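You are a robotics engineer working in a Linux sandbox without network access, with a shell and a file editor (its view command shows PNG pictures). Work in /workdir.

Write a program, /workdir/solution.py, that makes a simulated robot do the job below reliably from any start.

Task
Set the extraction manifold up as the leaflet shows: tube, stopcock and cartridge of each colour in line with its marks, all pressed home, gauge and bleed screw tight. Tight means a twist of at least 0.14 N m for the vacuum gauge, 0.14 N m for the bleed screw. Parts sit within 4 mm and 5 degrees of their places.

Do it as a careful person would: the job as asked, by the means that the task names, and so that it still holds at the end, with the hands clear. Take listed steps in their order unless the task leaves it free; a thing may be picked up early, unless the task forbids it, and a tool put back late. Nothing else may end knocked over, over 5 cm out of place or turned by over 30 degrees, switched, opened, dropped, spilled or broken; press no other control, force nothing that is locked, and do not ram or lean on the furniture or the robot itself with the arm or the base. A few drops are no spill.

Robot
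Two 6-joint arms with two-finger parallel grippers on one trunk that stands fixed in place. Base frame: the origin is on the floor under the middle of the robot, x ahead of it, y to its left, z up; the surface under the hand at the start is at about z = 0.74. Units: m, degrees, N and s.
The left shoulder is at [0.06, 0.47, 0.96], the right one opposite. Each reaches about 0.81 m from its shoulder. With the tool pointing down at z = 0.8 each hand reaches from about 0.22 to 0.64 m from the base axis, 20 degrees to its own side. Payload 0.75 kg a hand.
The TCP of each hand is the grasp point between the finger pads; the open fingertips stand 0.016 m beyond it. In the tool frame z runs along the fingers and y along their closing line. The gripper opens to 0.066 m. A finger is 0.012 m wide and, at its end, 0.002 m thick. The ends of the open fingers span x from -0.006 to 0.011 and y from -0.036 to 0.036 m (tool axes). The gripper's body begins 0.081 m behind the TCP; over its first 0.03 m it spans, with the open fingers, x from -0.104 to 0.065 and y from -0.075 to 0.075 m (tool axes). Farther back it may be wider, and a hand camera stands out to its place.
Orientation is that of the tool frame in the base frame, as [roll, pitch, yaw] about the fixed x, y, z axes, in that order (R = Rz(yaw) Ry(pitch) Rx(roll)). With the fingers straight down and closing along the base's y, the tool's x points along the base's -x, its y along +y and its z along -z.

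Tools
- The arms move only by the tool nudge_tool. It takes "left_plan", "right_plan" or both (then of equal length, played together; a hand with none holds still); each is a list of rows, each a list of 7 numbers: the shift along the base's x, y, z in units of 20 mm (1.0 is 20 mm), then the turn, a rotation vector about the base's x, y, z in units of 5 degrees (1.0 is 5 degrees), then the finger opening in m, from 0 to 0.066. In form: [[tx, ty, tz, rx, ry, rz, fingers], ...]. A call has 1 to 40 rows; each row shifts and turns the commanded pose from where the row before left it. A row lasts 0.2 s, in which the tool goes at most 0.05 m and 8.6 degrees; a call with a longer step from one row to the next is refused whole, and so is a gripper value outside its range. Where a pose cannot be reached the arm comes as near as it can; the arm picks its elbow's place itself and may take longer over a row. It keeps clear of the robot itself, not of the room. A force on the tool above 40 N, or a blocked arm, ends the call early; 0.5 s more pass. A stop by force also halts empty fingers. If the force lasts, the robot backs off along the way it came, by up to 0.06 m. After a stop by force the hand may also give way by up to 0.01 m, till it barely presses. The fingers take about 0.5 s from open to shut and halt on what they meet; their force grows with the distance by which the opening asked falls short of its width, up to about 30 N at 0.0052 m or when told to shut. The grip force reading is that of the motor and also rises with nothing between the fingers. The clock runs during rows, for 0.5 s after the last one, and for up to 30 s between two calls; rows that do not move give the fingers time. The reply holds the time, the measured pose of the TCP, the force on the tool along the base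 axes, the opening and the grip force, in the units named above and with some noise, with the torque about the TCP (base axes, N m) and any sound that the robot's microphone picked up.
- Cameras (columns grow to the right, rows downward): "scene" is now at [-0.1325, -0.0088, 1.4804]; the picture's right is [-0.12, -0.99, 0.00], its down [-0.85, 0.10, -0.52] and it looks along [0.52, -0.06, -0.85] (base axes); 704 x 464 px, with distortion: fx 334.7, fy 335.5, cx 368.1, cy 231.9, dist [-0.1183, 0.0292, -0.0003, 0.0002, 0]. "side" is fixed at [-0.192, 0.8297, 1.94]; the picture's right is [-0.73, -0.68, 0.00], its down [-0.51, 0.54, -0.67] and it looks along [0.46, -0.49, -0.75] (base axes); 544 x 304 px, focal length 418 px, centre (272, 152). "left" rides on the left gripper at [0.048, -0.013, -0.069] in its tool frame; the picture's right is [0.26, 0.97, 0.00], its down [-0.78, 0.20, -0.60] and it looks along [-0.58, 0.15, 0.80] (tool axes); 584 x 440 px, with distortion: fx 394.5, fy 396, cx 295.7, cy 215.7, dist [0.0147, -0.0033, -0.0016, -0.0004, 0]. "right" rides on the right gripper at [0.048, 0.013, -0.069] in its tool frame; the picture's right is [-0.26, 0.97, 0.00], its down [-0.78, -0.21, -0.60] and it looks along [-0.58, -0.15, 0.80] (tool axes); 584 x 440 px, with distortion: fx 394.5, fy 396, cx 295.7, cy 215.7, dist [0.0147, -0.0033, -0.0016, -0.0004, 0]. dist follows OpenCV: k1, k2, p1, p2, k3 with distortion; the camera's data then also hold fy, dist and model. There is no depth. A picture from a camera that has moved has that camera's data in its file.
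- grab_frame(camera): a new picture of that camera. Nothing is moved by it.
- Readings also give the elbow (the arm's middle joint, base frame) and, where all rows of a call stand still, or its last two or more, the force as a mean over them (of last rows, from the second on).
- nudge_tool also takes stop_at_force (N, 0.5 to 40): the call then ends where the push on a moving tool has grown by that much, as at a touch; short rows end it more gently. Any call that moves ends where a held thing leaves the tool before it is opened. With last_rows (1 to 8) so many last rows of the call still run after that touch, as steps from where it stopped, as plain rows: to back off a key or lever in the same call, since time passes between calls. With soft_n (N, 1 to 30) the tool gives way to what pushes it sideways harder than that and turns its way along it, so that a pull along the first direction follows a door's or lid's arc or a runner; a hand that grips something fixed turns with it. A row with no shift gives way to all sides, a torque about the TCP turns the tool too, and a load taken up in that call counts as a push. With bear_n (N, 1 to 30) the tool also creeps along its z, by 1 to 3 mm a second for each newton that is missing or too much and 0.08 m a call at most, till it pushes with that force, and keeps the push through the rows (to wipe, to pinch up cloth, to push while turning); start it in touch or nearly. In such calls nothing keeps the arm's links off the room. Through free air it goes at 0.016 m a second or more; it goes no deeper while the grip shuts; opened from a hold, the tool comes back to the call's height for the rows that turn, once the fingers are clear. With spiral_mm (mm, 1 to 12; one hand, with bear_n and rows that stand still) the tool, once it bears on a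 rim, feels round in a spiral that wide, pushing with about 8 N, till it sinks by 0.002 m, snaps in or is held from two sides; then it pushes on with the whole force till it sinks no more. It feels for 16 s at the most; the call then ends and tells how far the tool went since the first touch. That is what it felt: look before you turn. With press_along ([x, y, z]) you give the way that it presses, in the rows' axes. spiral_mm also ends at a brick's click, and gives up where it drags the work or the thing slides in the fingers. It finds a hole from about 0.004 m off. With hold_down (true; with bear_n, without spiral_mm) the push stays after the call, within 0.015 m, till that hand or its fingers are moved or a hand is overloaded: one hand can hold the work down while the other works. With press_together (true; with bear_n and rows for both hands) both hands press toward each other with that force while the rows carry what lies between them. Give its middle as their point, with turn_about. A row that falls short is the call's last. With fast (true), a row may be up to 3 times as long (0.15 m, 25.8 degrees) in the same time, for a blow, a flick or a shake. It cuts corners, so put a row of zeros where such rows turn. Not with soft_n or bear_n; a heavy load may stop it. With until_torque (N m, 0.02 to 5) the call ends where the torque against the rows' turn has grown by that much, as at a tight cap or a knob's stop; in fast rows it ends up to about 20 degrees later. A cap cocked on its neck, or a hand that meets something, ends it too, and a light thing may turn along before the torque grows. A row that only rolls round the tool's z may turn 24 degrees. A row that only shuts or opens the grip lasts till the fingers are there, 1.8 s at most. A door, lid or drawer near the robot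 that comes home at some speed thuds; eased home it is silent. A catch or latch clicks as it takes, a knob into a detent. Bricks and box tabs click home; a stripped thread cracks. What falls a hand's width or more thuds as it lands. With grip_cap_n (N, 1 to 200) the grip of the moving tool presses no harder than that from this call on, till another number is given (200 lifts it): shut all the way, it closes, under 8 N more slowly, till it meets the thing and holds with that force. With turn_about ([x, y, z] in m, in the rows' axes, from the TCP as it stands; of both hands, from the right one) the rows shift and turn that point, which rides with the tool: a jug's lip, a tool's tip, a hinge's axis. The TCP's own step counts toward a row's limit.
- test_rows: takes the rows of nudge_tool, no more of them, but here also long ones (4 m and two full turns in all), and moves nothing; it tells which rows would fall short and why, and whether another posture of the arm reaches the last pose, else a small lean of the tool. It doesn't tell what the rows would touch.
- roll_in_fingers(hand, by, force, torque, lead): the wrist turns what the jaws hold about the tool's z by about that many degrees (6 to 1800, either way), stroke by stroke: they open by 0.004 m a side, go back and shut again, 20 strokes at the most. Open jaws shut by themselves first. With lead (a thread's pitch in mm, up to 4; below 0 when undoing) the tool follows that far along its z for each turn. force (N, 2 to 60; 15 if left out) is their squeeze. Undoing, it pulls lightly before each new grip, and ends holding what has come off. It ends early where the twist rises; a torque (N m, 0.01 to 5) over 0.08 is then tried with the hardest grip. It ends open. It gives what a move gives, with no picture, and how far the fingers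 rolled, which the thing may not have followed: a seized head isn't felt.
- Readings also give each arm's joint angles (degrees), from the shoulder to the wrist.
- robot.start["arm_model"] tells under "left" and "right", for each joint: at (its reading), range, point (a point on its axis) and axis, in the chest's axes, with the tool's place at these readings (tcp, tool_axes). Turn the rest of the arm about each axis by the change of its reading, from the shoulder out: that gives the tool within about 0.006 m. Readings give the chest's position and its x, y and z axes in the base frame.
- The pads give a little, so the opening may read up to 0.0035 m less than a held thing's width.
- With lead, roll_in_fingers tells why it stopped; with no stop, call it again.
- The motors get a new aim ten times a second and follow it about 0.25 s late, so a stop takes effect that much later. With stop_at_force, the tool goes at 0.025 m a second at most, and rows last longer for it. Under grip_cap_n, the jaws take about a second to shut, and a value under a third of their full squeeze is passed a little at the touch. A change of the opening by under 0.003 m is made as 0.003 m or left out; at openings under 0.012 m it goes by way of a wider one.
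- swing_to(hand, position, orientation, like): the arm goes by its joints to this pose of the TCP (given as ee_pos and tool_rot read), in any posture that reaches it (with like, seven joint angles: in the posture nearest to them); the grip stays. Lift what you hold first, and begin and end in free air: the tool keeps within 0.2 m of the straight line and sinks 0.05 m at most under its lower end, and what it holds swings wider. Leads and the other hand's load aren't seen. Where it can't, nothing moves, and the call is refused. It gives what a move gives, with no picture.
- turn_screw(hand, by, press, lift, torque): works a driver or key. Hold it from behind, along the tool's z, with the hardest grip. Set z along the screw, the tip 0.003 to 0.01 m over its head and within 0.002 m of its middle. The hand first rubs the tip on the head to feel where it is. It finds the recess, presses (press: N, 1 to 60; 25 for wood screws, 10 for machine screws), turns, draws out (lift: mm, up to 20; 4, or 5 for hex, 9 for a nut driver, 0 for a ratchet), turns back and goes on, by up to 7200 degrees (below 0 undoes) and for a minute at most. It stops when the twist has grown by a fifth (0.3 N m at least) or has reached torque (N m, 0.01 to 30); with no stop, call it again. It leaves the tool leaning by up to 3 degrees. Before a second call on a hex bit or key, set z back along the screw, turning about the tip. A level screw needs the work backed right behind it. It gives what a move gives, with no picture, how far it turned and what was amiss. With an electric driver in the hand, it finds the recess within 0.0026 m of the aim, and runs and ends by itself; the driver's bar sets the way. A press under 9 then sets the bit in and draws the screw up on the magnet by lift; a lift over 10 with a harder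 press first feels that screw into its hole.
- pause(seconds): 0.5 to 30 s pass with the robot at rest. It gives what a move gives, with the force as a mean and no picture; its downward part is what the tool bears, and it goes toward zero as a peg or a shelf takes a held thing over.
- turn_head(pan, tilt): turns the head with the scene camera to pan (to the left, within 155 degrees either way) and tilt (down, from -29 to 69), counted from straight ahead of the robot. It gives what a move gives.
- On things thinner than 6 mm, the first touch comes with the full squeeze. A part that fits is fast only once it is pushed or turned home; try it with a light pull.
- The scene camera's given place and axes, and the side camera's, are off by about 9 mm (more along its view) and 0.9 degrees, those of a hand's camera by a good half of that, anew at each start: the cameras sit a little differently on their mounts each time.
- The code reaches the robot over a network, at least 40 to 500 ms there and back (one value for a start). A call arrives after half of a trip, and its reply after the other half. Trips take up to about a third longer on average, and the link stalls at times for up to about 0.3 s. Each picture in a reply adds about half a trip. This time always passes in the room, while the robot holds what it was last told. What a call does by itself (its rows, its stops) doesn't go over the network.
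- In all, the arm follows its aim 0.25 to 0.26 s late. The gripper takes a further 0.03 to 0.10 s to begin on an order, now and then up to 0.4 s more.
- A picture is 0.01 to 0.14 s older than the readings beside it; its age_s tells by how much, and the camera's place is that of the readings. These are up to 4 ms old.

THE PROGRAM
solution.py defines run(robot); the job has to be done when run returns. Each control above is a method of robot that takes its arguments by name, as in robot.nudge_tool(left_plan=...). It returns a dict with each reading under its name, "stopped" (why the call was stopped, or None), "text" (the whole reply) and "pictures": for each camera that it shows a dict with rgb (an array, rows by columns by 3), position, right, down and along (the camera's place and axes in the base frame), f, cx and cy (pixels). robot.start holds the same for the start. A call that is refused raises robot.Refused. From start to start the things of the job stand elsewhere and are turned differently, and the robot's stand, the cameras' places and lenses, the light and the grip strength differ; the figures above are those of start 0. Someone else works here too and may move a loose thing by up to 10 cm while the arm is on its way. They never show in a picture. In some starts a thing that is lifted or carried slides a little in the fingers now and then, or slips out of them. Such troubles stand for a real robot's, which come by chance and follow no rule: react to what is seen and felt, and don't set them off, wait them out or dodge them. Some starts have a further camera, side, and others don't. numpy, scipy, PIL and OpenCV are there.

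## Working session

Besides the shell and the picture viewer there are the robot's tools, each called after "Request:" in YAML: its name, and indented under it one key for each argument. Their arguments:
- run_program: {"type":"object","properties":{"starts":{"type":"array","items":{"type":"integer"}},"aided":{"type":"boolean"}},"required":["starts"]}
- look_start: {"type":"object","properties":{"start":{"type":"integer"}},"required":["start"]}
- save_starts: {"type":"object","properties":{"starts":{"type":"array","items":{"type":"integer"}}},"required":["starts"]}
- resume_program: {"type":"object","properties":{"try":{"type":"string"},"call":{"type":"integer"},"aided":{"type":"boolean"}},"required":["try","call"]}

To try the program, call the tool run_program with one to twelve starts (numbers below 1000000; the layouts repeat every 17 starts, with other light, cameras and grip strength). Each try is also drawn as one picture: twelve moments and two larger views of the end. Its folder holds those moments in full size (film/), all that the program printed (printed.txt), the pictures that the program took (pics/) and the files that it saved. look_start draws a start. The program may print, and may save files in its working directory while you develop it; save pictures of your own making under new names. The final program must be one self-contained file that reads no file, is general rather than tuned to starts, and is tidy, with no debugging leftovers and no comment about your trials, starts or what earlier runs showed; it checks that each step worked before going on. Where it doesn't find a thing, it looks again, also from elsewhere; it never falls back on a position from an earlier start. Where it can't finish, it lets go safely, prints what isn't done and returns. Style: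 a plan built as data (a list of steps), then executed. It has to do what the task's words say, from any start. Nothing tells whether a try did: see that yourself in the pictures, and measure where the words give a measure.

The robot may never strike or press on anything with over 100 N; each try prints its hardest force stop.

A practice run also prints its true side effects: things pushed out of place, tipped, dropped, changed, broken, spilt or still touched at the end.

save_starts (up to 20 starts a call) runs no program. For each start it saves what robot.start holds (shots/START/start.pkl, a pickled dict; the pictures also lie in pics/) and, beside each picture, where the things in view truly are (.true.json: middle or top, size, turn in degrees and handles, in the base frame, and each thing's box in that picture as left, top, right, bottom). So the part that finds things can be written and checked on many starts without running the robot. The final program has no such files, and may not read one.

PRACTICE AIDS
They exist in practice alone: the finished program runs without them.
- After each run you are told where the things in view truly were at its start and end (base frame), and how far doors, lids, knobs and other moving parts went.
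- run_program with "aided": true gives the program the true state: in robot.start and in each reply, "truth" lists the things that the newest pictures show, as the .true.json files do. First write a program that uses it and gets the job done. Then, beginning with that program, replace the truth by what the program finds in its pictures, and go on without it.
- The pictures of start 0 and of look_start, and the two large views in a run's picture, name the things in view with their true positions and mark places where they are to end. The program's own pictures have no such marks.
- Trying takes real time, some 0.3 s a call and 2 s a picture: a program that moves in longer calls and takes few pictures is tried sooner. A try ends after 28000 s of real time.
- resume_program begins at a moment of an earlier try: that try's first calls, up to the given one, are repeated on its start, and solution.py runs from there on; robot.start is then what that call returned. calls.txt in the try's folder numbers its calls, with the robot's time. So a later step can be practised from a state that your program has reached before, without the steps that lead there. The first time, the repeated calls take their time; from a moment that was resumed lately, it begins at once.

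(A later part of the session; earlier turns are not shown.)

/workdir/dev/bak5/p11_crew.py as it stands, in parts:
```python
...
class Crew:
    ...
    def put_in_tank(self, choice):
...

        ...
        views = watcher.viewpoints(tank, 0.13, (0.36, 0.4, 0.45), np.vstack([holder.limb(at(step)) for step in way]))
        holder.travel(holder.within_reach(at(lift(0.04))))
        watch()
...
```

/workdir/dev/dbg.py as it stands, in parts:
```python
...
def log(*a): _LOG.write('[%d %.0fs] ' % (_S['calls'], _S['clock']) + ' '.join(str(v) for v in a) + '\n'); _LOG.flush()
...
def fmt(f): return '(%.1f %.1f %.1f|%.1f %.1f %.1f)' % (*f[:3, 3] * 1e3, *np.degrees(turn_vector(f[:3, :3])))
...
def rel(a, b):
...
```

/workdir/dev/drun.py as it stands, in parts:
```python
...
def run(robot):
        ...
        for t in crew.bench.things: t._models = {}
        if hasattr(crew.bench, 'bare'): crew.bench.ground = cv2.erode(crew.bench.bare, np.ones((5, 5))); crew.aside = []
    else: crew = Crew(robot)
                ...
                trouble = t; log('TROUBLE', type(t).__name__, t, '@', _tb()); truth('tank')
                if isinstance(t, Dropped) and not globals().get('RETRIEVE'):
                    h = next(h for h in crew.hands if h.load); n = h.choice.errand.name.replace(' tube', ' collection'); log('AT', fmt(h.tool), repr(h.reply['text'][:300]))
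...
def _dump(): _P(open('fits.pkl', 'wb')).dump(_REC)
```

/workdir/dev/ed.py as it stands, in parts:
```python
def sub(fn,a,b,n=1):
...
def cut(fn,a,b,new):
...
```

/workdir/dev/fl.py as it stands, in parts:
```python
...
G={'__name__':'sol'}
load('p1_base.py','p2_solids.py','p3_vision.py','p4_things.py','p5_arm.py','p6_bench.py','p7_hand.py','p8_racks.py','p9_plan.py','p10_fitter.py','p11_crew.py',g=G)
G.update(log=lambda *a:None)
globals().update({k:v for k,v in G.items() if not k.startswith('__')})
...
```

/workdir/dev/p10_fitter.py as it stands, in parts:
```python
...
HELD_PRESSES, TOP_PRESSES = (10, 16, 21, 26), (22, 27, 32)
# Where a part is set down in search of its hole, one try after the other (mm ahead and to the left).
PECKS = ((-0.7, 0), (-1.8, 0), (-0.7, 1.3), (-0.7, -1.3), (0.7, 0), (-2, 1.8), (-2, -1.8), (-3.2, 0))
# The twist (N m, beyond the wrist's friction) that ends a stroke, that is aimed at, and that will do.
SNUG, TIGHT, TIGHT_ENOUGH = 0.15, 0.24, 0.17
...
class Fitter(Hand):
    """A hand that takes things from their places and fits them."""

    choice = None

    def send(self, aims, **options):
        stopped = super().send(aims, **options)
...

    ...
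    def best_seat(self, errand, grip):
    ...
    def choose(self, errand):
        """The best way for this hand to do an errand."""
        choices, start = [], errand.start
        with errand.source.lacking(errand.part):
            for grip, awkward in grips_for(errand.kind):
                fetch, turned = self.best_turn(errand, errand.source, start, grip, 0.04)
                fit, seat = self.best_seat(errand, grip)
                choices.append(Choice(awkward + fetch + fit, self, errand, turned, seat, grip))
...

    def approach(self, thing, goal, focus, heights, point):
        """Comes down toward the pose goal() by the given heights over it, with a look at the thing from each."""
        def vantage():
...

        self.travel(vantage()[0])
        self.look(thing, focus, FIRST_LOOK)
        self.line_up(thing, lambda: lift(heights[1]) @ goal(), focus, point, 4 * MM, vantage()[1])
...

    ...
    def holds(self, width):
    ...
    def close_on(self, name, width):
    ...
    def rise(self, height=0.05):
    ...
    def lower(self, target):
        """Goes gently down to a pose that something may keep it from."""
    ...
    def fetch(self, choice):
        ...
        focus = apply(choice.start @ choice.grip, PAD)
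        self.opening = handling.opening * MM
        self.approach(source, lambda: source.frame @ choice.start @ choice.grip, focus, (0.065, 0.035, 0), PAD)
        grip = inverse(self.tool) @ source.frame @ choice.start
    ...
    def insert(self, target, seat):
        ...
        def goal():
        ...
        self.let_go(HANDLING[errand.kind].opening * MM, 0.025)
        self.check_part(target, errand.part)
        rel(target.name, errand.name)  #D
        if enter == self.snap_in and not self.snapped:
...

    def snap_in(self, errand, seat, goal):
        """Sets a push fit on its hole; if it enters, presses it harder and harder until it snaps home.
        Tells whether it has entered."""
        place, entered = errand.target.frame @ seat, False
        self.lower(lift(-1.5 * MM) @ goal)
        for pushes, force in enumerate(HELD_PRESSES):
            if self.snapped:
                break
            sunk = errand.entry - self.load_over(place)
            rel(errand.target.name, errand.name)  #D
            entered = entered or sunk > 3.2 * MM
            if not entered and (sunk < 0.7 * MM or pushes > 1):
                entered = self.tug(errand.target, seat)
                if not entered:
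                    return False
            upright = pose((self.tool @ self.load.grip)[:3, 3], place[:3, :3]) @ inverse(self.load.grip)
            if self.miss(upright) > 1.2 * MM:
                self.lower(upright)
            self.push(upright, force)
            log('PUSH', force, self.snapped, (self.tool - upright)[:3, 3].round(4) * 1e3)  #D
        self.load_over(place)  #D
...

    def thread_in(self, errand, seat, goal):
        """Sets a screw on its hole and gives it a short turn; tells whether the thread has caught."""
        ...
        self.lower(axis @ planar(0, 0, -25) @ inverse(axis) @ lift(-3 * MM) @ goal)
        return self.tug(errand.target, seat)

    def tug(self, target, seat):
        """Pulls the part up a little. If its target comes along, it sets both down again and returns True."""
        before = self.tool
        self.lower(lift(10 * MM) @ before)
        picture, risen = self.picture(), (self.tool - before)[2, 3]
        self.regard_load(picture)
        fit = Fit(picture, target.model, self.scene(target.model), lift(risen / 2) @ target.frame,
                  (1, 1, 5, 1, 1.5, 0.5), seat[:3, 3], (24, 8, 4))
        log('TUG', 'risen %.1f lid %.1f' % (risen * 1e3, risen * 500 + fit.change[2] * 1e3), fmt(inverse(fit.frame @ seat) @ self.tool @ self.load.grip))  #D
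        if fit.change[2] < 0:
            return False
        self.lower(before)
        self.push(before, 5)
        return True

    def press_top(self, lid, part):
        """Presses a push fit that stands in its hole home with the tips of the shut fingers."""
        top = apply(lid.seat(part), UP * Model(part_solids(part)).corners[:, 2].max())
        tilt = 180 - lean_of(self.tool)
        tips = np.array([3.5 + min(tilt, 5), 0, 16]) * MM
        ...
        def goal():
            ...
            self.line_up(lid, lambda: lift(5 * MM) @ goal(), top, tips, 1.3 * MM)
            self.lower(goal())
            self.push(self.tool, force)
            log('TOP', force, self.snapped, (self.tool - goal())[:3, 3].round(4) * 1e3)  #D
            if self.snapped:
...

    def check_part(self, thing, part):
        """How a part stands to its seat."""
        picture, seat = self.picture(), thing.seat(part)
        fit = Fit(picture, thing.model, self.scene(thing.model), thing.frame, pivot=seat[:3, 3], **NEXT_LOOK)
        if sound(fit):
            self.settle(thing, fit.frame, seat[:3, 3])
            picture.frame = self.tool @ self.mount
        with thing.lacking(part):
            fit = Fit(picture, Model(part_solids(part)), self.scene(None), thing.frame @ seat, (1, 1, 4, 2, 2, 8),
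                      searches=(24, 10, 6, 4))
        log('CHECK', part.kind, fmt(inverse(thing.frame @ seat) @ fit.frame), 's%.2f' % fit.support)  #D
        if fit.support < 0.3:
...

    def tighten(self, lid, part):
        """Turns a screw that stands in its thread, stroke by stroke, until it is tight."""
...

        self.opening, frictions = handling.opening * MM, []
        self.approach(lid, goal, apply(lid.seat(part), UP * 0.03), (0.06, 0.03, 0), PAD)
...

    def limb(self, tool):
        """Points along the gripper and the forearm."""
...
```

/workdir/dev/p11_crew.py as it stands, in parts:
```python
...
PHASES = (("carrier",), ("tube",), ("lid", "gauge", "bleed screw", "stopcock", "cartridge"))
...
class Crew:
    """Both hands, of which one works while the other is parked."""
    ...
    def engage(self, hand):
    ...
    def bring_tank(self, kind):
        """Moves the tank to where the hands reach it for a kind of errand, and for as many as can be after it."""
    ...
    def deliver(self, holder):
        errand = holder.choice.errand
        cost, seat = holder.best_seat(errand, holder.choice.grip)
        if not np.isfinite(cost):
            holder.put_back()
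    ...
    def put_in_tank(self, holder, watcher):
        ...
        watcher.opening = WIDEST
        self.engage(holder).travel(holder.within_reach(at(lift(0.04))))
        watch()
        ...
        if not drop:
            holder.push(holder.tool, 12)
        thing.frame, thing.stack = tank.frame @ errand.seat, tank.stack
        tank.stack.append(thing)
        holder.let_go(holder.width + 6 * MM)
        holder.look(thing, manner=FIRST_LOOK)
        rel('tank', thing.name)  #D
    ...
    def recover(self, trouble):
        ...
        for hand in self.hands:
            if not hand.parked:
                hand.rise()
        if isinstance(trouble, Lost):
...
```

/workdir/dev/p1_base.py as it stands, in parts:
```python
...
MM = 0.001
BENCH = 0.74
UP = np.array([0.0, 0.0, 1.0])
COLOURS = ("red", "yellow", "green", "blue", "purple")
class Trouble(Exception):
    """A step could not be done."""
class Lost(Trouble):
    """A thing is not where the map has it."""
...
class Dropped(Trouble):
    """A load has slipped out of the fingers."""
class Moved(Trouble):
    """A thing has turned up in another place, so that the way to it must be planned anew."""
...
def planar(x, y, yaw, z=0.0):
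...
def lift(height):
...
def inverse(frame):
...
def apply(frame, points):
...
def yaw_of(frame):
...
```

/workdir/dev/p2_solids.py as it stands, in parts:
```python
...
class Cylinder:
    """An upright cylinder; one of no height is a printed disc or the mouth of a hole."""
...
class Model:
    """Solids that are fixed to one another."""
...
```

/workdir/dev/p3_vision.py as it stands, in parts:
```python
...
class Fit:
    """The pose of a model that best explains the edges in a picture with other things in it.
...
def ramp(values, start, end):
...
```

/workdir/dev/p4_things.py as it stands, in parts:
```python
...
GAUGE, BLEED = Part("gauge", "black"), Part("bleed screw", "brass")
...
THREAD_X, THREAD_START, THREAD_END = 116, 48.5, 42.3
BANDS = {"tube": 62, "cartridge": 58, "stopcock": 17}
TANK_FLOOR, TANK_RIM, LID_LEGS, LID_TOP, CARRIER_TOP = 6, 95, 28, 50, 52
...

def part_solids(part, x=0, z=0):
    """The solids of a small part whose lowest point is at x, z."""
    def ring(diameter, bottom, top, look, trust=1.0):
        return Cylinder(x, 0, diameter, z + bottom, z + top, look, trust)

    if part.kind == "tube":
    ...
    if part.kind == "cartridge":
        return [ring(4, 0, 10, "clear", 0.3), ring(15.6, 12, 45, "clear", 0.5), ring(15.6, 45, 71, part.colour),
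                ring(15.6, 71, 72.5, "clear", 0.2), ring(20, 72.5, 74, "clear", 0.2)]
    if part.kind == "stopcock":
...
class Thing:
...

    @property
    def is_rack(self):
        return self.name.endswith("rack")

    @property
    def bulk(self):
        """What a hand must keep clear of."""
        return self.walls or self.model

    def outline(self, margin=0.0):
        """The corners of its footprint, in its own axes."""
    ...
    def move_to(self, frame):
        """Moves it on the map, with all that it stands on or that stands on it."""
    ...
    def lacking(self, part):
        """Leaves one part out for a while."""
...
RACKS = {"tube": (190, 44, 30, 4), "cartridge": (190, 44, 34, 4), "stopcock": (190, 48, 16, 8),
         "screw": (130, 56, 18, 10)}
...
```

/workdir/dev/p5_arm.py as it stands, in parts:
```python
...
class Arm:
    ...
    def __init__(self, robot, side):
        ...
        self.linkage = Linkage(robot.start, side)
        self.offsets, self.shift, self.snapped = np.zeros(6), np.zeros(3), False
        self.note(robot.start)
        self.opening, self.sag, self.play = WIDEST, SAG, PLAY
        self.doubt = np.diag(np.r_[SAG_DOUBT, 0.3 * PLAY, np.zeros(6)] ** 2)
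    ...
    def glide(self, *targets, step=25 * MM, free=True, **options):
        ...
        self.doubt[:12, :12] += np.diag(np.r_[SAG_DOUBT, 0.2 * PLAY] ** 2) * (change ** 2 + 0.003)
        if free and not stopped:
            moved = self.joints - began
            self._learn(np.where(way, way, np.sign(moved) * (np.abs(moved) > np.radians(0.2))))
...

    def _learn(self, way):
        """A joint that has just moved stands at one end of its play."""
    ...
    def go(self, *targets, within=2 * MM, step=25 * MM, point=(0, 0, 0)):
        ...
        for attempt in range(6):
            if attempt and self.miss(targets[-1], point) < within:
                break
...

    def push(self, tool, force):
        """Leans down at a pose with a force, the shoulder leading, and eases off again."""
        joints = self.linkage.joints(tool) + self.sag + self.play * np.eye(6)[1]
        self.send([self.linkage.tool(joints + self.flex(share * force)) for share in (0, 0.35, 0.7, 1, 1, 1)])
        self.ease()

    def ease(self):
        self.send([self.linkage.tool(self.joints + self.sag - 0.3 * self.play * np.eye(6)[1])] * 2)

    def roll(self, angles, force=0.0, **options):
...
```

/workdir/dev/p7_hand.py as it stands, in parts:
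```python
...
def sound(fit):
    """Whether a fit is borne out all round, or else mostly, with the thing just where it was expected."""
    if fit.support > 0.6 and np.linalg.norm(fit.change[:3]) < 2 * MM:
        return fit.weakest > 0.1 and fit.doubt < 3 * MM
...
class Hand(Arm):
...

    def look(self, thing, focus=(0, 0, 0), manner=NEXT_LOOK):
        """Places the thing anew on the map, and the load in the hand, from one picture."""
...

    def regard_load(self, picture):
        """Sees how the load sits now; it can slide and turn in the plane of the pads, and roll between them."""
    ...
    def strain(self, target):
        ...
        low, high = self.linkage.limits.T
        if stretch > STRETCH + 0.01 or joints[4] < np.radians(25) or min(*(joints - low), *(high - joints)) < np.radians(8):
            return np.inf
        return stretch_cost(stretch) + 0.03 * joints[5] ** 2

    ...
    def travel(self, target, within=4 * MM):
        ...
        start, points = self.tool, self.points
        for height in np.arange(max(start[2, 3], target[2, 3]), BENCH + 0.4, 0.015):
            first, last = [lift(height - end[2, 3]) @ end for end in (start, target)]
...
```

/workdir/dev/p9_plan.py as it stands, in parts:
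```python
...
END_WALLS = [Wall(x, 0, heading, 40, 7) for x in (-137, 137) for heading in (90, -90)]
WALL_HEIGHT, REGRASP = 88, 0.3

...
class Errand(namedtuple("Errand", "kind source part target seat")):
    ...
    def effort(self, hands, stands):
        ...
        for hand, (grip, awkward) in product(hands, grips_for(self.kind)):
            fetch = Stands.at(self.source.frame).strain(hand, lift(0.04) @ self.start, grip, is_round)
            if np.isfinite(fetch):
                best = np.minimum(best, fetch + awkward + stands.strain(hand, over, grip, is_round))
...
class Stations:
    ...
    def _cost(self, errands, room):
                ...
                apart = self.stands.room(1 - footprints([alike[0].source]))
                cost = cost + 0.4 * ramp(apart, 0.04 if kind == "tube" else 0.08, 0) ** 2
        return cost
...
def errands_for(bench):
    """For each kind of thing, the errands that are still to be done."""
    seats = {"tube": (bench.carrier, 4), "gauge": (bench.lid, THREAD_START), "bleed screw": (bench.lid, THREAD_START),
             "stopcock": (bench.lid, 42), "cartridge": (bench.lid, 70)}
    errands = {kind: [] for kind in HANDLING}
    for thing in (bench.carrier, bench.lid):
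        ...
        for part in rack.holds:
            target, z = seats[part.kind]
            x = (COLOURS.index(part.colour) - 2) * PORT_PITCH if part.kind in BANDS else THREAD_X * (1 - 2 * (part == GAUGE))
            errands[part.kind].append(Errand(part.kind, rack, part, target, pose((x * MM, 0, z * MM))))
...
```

View /tmp/a.png

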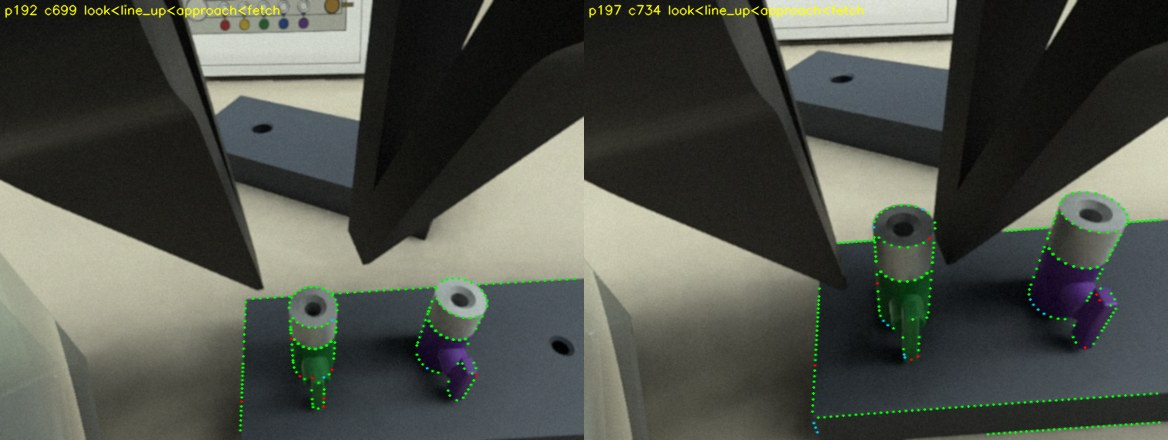

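```bash
cd /workdir/dev; cat > t59.py <<'EOF'
import re,glob,numpy as np,collections
R=collections.defaultdict(list)
for d in sorted(glob.glob('/workdir/runs/03[0345]*/log.txt')):
    for l in open(d):
        m=re.search(r'nudge (\w) \d+ (go<\S+)\s+F \[\s*(\S+)\s+(\S+)\s+([-\d.]+)',l)
        if m: R[m[2][:26]].append(float(m[5]))
for k,v in R.items():
    if len(v)>10: print('%-28s'%k,len(v),np.percentile(v,[0,5,50,90,97,100]).round(1))
EOF
python t59.py
```

```text
go<travel<park<park          19 [1.6 1.8 2.8 5.1 5.3 5.3]
go<travel<inspect_rack<fin   28 [-1.8 -1.2  2.4  4.8  5.   5.2]
go<travel<seek<find_things   29 [-2.3 -2.1 -0.8  1.2  2.   2.7]
go<travel<circle<find_thin   56 [-3.5 -2.8  1.1  4.6  4.9  5.1]
go<travel<park<engage        62 [-6.1 -5.6  1.2  4.   4.8  5.6]
go<travel<shift_tank<bring   12 [-2.  -1.9  1.3  4.   4.   4. ]
go<shift_tank<bring_tank     20 [-0.5  0.2  2.3  3.9  4.6  4.6]
go<travel<seek<inspect       39 [-4.9 -3.2  2.4  4.6  4.7  4.9]
go<travel<approach<fetch     104 [-5.5 -3.2  3.7  4.7  4.9  5.1]
go<approach<fetch<fit        61 [-5.5 -2.9  2.7  4.   4.7  5.1]
go<rise<fetch<fit            92 [-9.8 -8.6 -6.1 -5.2 -4.9 -3.5]
go<travel<put_in_tank<deli   23 [-8.8 -8.3 -5.1 -1.9 -0.5  0. ]
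go<travel<watch<put_in_tan   14 [-3.9 -3.8 -1.5  5.   5.2  5.2]
go<put_in_tank<deliver<fit   26 [-4.  -3.9 -0.8  2.6  3.3  3.6]
go<rise<let_go<put_in_tank   12 [-6.3 -6.2 -5.8 -4.4 -2.6 -1.7]
go<travel<approach<insert    98 [-15.   -4.1   0.3   4.3   4.5   5.9]
go<approach<insert<deliver   55 [-4.1 -3.3 -0.2  4.1  4.5  5.7]
go<rise<let_go<insert        78 [-7.1 -6.7 -5.6 -4.6 -3.3 -0.6]
go<rise<insert<deliver       75 [-7.1 -6.7 -5.5 -4.6 -2.5 -0.2]
go<rise<recover              50 [-14.4  -9.2  -5.2   2.8  10.   13. ]
go<travel<approach<tighten   20 [-4.1 -3.5  3.   4.   4.1  4.2]
go<approach<tighten<screw_   17 [-4.  -1.7  3.7  4.2  4.3  4.3]
go<tighten<screw_in          314 [-6.2 -5.1 -1.   1.8  3.3  5.1]
go<rise<tighten<screw_in     12 [-6.2 -6.1 -5.6 -5.1 -4.8 -4.6]
go<line_up<approach<fetch    197 [-6.2 -3.1  3.8 13.3 20.3 25.4]
go<line_up<approach<insert   177 [-6.2 -4.4  3.2  4.3  4.6  5. ]
go<line_up<insert<deliver    34 [-10.6 -10.2  -2.    1.    1.3   3.4]
go<line_up<approach<tighte   29 [-2.6 -1.8  3.9  4.7  5.2  5.5]
```

```bash
cd /workdir/dev; cat > /tmp/e.py <<'EOF'
from ed import *
# models
sub('p4_things.py', '''ring(15.6, 12, 45, "clear", 0.5), ring(15.6, 45, 71, part.colour),
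                ring(15.6, 71, 72.5, "clear", 0.2), ring(20, 72.5, 74, "clear", 0.2)]''', '''ring(16, 12, 46, "clear", 0.5), ring(16, 46, 72, part.colour),
                ring(20, 72.5, 74, "clear", 0.2)]''')
sub('p4_things.py', '''def part_solids(part, x=0, z=0):
    """The solids of a small part whose lowest point is at x, z."""
    def ring(diameter, bottom, top, look, trust=1.0):
        return Cylinder(x, 0, diameter, z + bottom, z + top, look, trust)
''', '''def part_solids(part, x=0, z=0):
    """The solids of a small part whose lowest point is at x, z. A cartridge on the lid may lean a little."""
    def ring(diameter, bottom, top, look, trust=1.0):
        return Cylinder(x, 0, diameter, z + bottom, z + top, look, trust * (z < SEATS["cartridge"]))
''')
sub('p4_things.py', '''BANDS = {''', '''SEATS = {"tube": 4, "gauge": THREAD_START, "bleed screw": THREAD_START, "stopcock": 42, "cartridge": 70}
BANDS = {''')
sub('p4_things.py', '"cartridge": 58', '"cartridge": 59')
cut('p9_plan.py', '    seats = {"tube"', '    errands = {kind', '')
sub('p9_plan.py', '            target, z = seats[part.kind]\n', '            target, z = bench.carrier if part.kind == "tube" else bench.lid, SEATS[part.kind]\n')
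# arm
sub('p5_arm.py', '''        if free and not stopped:
''', '''        self.drags += [self.support] * free
        if free and not stopped and not self.resting:
''')
sub('p5_arm.py', '''    def _learn(self, way):''', '''    @property
    def support(self):
        return self.reply[self.side + "_contact_force"][2]

    @property
    def resting(self):
        """Whether more than the friction of its joints holds the hand up."""
        return self.support > 5 + max(5, np.percentile(self.drags, 80))

    def _learn(self, way):''')
sub('p5_arm.py', 'np.zeros(6), np.zeros(3), False\n', 'np.zeros(6), np.zeros(3), False\n        self.drags = []\n')
sub('p5_arm.py', '''            if attempt and self.miss(targets[-1], point) < within:''', '''            if attempt and (self.resting or self.miss(targets[-1], point) < within):''')
cut('p5_arm.py', '    def push(self, tool, force):', '    def ease(self):', '''    def push(self, tool, force):
        """Moves a little way to a pose and leans down there with a force, the shoulder leading."""
        joints = self.linkage.joints(tool)
        way = np.sign(joints - self.joints) * (np.abs(joints - self.joints) > np.radians(0.1))
        way[1] = 1
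        self.send([self.linkage.tool(joints + self.sag + way * self.play + self.flex(share * force))
                   for share in (0, 0, 0.35, 0.7, 1, 1)])

''')
# hand
sub('p7_hand.py', '''    if fit.support > 0.6 and np.linalg.norm(fit.change[:3]) < 2 * MM:''', '''    if fit.support > 0.6 and np.linalg.norm(fit.change[:3]) < (6 if fit.support > 0.75 else 2) * MM:''')
sub('p7_hand.py', '''joints[4] < np.radians(25) or min(''', '''joints[4] < np.radians(10) or min(''')
sub('p7_hand.py', '''        return stretch_cost(stretch) + 0.03 * joints[5] ** 2''', '''        return stretch_cost(stretch) + 0.03 * joints[5] ** 2 + 0.3 * ramp(np.degrees(joints[4]), 28, 10) ** 2''')
sub('p7_hand.py', '''        for height in np.arange(max(start[2, 3], target[2, 3]), BENCH + 0.4, 0.015):''', '''        lowest = max(start[2, 3], target[2, 3])
        for height in np.arange(lowest, max(BENCH + 0.4, lowest + MM), 0.015):''')
cut('p7_hand.py', '    def look(self, thing', '    def regard_load', '''    def glance(self, thing, focus):
        """Follows the load in the hand, and a thing if it shows well where the map has it. Returns the fit."""
        picture = self.picture()
        if self.load:
            self.regard_load(picture)
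        fit = Fit(picture, thing.model, self.scene(thing.model), thing.frame, pivot=focus, **NEXT_LOOK)
        if sound(fit):
            self.settle(thing, fit.frame, focus)
            picture.frame = self.tool @ self.mount
        return fit

    def look(self, thing, focus=(0, 0, 0), first=False):
        """Places the thing anew on the map, and the load in the hand, from one picture."""
        if first:
            picture = self.picture()
            if self.load:
                self.regard_load(picture)
        else:
            fit = self.glance(thing, focus)
            if sound(fit) or fit.matches.count < 100:
                return
            picture = fit.matches.picture
        fit = self.find(picture, thing, focus)
        if not fit:
            raise Lost(thing)
        if self.settle(thing, fit.frame, focus) > MOVED:
            raise Moved(f"the {thing.name} has moved")

''')
sub('p10_fitter.py', 'self.look(thing, focus, FIRST_LOOK)', 'self.look(thing, focus, first=True)')
sub('p11_crew.py', 'holder.look(thing, manner=FIRST_LOOK)', 'holder.look(thing, first=True)')
sub('p11_crew.py', '''            holder.push(holder.tool, 12)
''', '''            holder.push(holder.tool, 12)
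            holder.ease()
''')
sub('p11_crew.py', '''        cost, seat = holder.best_seat(errand, holder.choice.grip)
''', '''        cost, seat = self.engage(holder).best_seat(errand, holder.choice.grip)
''')
sub('p11_crew.py', 'self.engage(holder).travel(holder.within_reach', 'holder.travel(holder.within_reach')
sub('p11_crew.py', '''            if not hand.parked:
                hand.rise()''', '''            if not hand.parked and hand.tool[2, 3] < BENCH + 0.25:
                hand.rise()''')
# fitter
cut('p10_fitter.py', '    def snap_in(self', '    def thread_in', '''    def snap_in(self, errand, seat, goal):
        """Sets a push fit on its hole; if it enters, presses it upright, harder and harder until it snaps home.
        Tells whether it has entered."""
        target = errand.target
        self.push(lift(errand.entry - 2 * MM) @ goal, 5)
        for force, depth in zip(HELD_PRESSES + (0,), DEPTHS):
            if self.snapped:
                break
            self.glance(target, seat[:3, 3] + UP * errand.entry)
            height = (self.tool @ self.load.grip - target.frame @ seat)[2, 3]
            log('load', fmt(inverse(target.frame @ seat) @ self.tool @ self.load.grip), 'slid', fmt(self.choice.grip @ self.load.grip)); rel(target.name, errand.name)  #D
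            if height > errand.entry - depth * MM and not self.tug(target, seat):
                return False
            if force:
                self.push(lift(height) @ target.frame @ seat @ inverse(self.load.grip), force)
                log('PUSH', force, self.snapped)  #D
        self.ease()
        return True

''')
sub('p10_fitter.py', '''# Where a part is set down''', '''# How deep (mm) it must have entered before each of the former, and after the last.
DEPTHS = (0.7, 0.7, 2.5, 3, 3)
# Where a part is set down''')
sub('p10_fitter.py', 'PECKS = ((-0.7, 0), (-1.8, 0), (-0.7, 1.3), (-0.7, -1.3), (0.7, 0), (-2, 1.8), (-2, -1.8), (-3.2, 0))',
  'PECKS = ((0, 0), (-1.2, 0), (0, 1.2), (0, -1.2), (1.2, 0), (-1.8, 1.8), (-1.8, -1.8), (-2.8, 0))')
cut('p10_fitter.py', '    def tug(self', '    def press_top', '''    def tug(self, target, seat):
        """Pulls the part up out of its hole. If its target comes along instead, it sets both down again and
        returns True."""
        before = self.tool
        for height in (10 * MM, 15 * MM, 20 * MM):
            self.lower(lift(height) @ before)
            picture, risen = self.picture(), (self.tool - before)[2, 3]
            self.regard_load(picture)
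            fit = Fit(picture, target.model, self.scene(target.model), lift(risen / 2) @ target.frame,
                      (1, 1, 5, 1, 1.5, 0.5), seat[:3, 3], (24, 8, 4))
            log('TUG', 'risen %.1f lid %.1f' % (risen * 1e3, risen * 500 + fit.change[2] * 1e3), fmt(inverse(fit.frame @ seat) @ self.tool @ self.load.grip))  #D
            if risen / 2 + fit.change[2] > max(2 * MM, risen / 3):
                break
            if (self.tool @ self.load.grip - fit.frame @ seat)[2, 3] > self.choice.errand.entry + 2 * MM:
                return False
        self.push(before, 5)
        return True

''')
sub('p10_fitter.py', '''        return self.tug(errand.target, seat)
''', '''        caught = self.tug(errand.target, seat)
        if caught:
            self.ease()
        return caught
''')
sub('p10_fitter.py', '''            self.lower(goal())
            self.push(self.tool, force)
''', '''            self.push(goal(), force)
''')
cut('p10_fitter.py', '    def check_part(self', '    def tighten', '''    def check_part(self, thing, part):
        """How a part stands to its seat; None if it is not seen there."""
        seat = thing.seat(part)
        with thing.lacking(part):
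            picture = self.glance(thing, seat[:3, 3]).matches.picture
            fit = Fit(picture, Model(part_solids(part)), self.scene(None), thing.frame @ seat, (1, 1, 4, 2, 2, 8),
                      searches=(24, 10, 6, 4))
        log('CHECK', part.kind, fmt(inverse(thing.frame @ seat) @ fit.frame), 's%.2f' % fit.support)  #D
        return inverse(thing.frame @ seat) @ fit.frame if fit.support > 0.35 else None

''')
sub('p10_fitter.py', '''        self.check_part(target, errand.part)
        rel(''', '''        if self.check_part(target, errand.part) is None:
            self.travel(self.vantage(self.tool, apply(target.frame, mouth))[0])
            if self.check_part(target, errand.part) is None:
                del target.holds[errand.part]
                raise Dropped(f"the {errand.name} has not stayed in its place")
        rel(''')
cut('p10_fitter.py', '        self.opening, frictions = ', '    def limb', '''        self.opening, frictions, nips = handling.opening * MM, [], 0
        self.approach(lid, goal, apply(lid.seat(part), UP * 0.03), (0.06, 0.03, 0), PAD)
        for _ in range(24):
            self.close_on(part.kind, handling.width)
            stopped, twist = self.roll(range(4, 161, 4), force=2, until_torque=SNUG)
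            friction = np.median(frictions or [0.06])
            log('STROKE %.2f' % twist, 'z%.1f' % lid.holds[part][1], bool(stopped))  #D
            if stopped or twist > friction + SNUG:
                tight = self.nip(friction) > TIGHT_ENOUGH
            else:
                tight, frictions = False, frictions + [twist]
            self.grip(handling.opening * MM)
            self.go(goal(), within=2.5 * MM)
            off = self.check_part(lid, part)
            if off is not None:
                lid.holds[part] = (x, lid.holds[part][1] + 0.7 * off[2, 3] / MM)
            if tight and lid.holds[part][1] < THREAD_END + 2.5:
                lid.holds[part] = (x, THREAD_END)
                return self.rise()
            nips += tight
            if nips > 2:
                break
            if self.miss(goal()) > 1.7 * MM:
                self.go(goal(), within=1.7 * MM)
        raise Trouble(f"the {part.kind} does not come tight in its seat")

    def nip(self, friction):
        """Turns on in small steps; returns the twist that the screw has taken."""
        twists = [self.roll([3] * 3)[1] - friction]
        while len(twists) < 9 and np.mean(twists[-2:]) < TIGHT or len(twists) < 2:
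            twists.append(self.roll([3] * 3)[1] - friction)
        log('NIP', np.round(twists, 2), 'friction %.2f' % friction)  #D
        return np.mean(twists[-2:])

''')
sub('p10_fitter.py', '''        choices, start = [], errand.start
        with errand.source.lacking(errand.part):
            for grip, awkward in grips_for(errand.kind):
''', '''        choices, start = [], errand.start
        with errand.source.lacking(errand.part):
            for grip, awkward in grips_for(errand.kind):
                awkward += 0.08 * sum(np.allclose(grip, c.grip) for c in self.tried if c.errand.name == errand.name)
''')
sub('p10_fitter.py', '''        self.opening = handling.opening * MM
        self.approach(source,''', '''        self.opening, self.tried = handling.opening * MM, (*self.tried, choice)
        self.approach(source,''')
sub('p10_fitter.py', '    choice = None\n\n    def send', '    choice, tried = None, ()\n\n    def send')
# planner
sub('p9_plan.py', '''            fetch = Stands.at(self.source.frame).strain(hand, lift(0.04) @ self.start, grip, is_round)
''', '''            start = self.source.frame @ self.start
            if is_round:
                start = planar(*start[:2, 3], hand.bearing(start[:3, 3]), start[2, 3])
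            fetch = max(hand.strain(lift(height) @ start @ grip) for height in (0, 0.04))
''')
sub('p9_plan.py', '''                cost = cost + 0.4 * ramp(apart, 0.04 if kind == "tube" else 0.08, 0) ** 2''', '''                cost = cost + ramp(apart, *ELBOW_ROOM[kind]) ** 2''')
sub('p9_plan.py', '''WALL_HEIGHT, REGRASP''', '''# At what distances of the tank from a rack the hand begins to be cramped there, and is badly so.
ELBOW_ROOM = {"tube": (0.04, -0.02), "cartridge": (0.08, -0.04), "stopcock": (0.1, 0.03), "gauge": (0.08, 0), "bleed screw": (0.08, 0)}
WALL_HEIGHT, REGRASP''')
sub('drun.py', "        if hasattr(crew.bench", "        for h in crew.hands: h.__dict__.setdefault('drags', [4.0])\n        if hasattr(crew.bench")
sub('drun.py', "if isinstance(t, Dropped) and not globals().get('RETRIEVE'):", "if isinstance(t, Dropped) and not any(h.load for h in crew.hands): print('dropped in', words); _dump(); return\n                if isinstance(t, Dropped):")
EOF
PYTHONPATH=. python /tmp/e.py; cat > t60.py <<'EOF'
# offline: plan each layout with noise, then the real choose() for every errand
from fl import *
import sys
M=pickle.load(open('maps.pkl','rb')); Hand.calibrate=lambda s,d:None
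class Rb: start=pickle.load(open('/workdir/shots/0/start.pkl','rb'))
def sim(s,seed):
    rng=np.random.default_rng(seed*100+s); crew=Crew(Rb); b=crew.bench; b.ground=cv2.erode(M[s][0],np.ones((5,5)))
    b.racks=[make_rack(k,[COLOURS[i] for i in rng.permutation(5)]) for k in RACKS]
    for t,f in zip([b.tank,b.carrier,b.lid,*b.racks,b.leaflet],M[s][1]): t.frame=f.copy()
    o=[]
    def shift(self,tank,wall,fr):
        o.append('%s%.0f/%.0f'%(self.side[0],1e3*np.linalg.norm((fr[-1]-fr[0])[:2,3]),yaw_of(inverse(fr[0])@fr[-1]))); tank.move_to(fr[-1]@planar(*rng.normal(0,(.006,.006,1.5))))
    Fitter.shift_tank=shift; Fitter.park=lambda s:None
    def fetch(self,c): self.choice=c; c.errand.source.frame=None
    def down(self): self.choice.errand.source.frame=free_spot(b,self,self.choice.grip); o.append('ASIDE')
    Fitter.fetch=fetch; Fitter.set_down=down
    try:
        for ph in PHASES:
            crew.bring_tank(ph[0])
            for kind in ph:
                worst=[0,99,0]
                while errands_for(b)[kind]:
                    c=crew.choose(errands_for(b)[kind]); e=c.errand; h=c.hand
                    with e.source.lacking(e.part):
                        P=hand_points(HANDLING[kind].opening*MM); T=[e.source.frame@c.start@c.grip,e.target.frame@c.seat@c.grip]
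                        cl=min(h.clearance([t],P) for t in T) if e.part else .099
                    worst=[max(worst[0],c.cost),min(worst[1],cl*1e3),max(worst[2],h.stretch(lift(e.entry)@T[1]),h.stretch(T[0]))]
                    if e.part: del e.source.holds[e.part]; e.target.holds[e.part]=tuple(e.seat[[0,2],3]/MM-(0,6.2*(e.part in (GAUGE,BLEED))))
                    else: e.source.frame=b.tank.frame@e.seat; e.source.stack=b.tank.stack; b.tank.stack.append(e.source)
                if worst[0]>0.2 or worst[1]<4.5 or worst[2]>.955: o.append('%s[%.2f %.0fmm %.3f]'%(kind[:4],*worst))
    except Trouble as t: o.append(str(t))
    print(s,*o,flush=True)
for s in map(int,sys.argv[2:] or range(17)): sim(s,int(sys.argv[1]))
EOF
sed -i "s/G.update(log=lambda \*a:None)/G.update(log=lambda *a:None, fmt=lambda f:'', rel=lambda *a:None, truth=lambda *a:None, checkpoint=lambda c:None)/" fl.py
export OMP_NUM_THREADS=1; (timeout 550 python t60.py 0 0 1 2 3 4 5 6 7 8 > /tmp/o1 2>&1 &  timeout 550 python t60.py 0 9 10 11 12 13 14 15 16 > /tmp/o2 2>&1; wait); cat /tmp/o1 /tmp/o2
```

```text
0 r72/10 tube[0.23 3mm 0.947] stop[0.23 6mm 0.948] cart[0.62 -1mm 0.933]
1 ASIDE l100/0 r156/-30 tube[0.20 3mm 0.943] r60/0 stop[0.20 6mm 0.931] cart[inf -1mm 1.199]
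2 r144/70
3 ASIDE l40/50 tube[0.09 3mm 0.902] r117/50 lid[0.21 99mm 0.909]
4 r189/0 tube[0.20 3mm 0.928]
5 r172/90 l45/20 lid[0.29 99mm 0.959] cart[0.22 3mm 0.911]
6 r100/-0 carr[0.23 99mm 0.896] tube[0.13 4mm 0.950] r85/30 stop[0.49 5mm 0.954] cart[0.22 4mm 0.919]
7 l63/-10 carr[0.27 99mm 0.925] l80/-20 tube[0.24 3mm 0.952] stop[0.27 6mm 0.962]
8 ASIDE ASIDE l72/0 l165/-20 carr[0.20 99mm 0.919] r82/-0 cart[0.30 3mm 0.936]
9 r126/10 r20/20
10 r156/-30 tube[0.19 3mm 0.922]
11 l126/-90 l117/-0 lid[0.23 99mm 0.903] stop[0.59 3mm 0.945] cart[0.22 6mm 0.947]
12 ASIDE l184/20 stop[0.26 5mm 0.948]
13 l113/-30 l85/-30 lid[0.21 99mm 0.927] stop[0.30 6mm 0.956]
14 r117/60 tube[0.11 4mm 0.947] r60/30
15 r228/40 tube[0.18 3mm 0.940] cart[0.25 9mm 0.947]
16 l200/-40 tube[0.12 4mm 0.921] stop[0.18 4mm 0.925]
```

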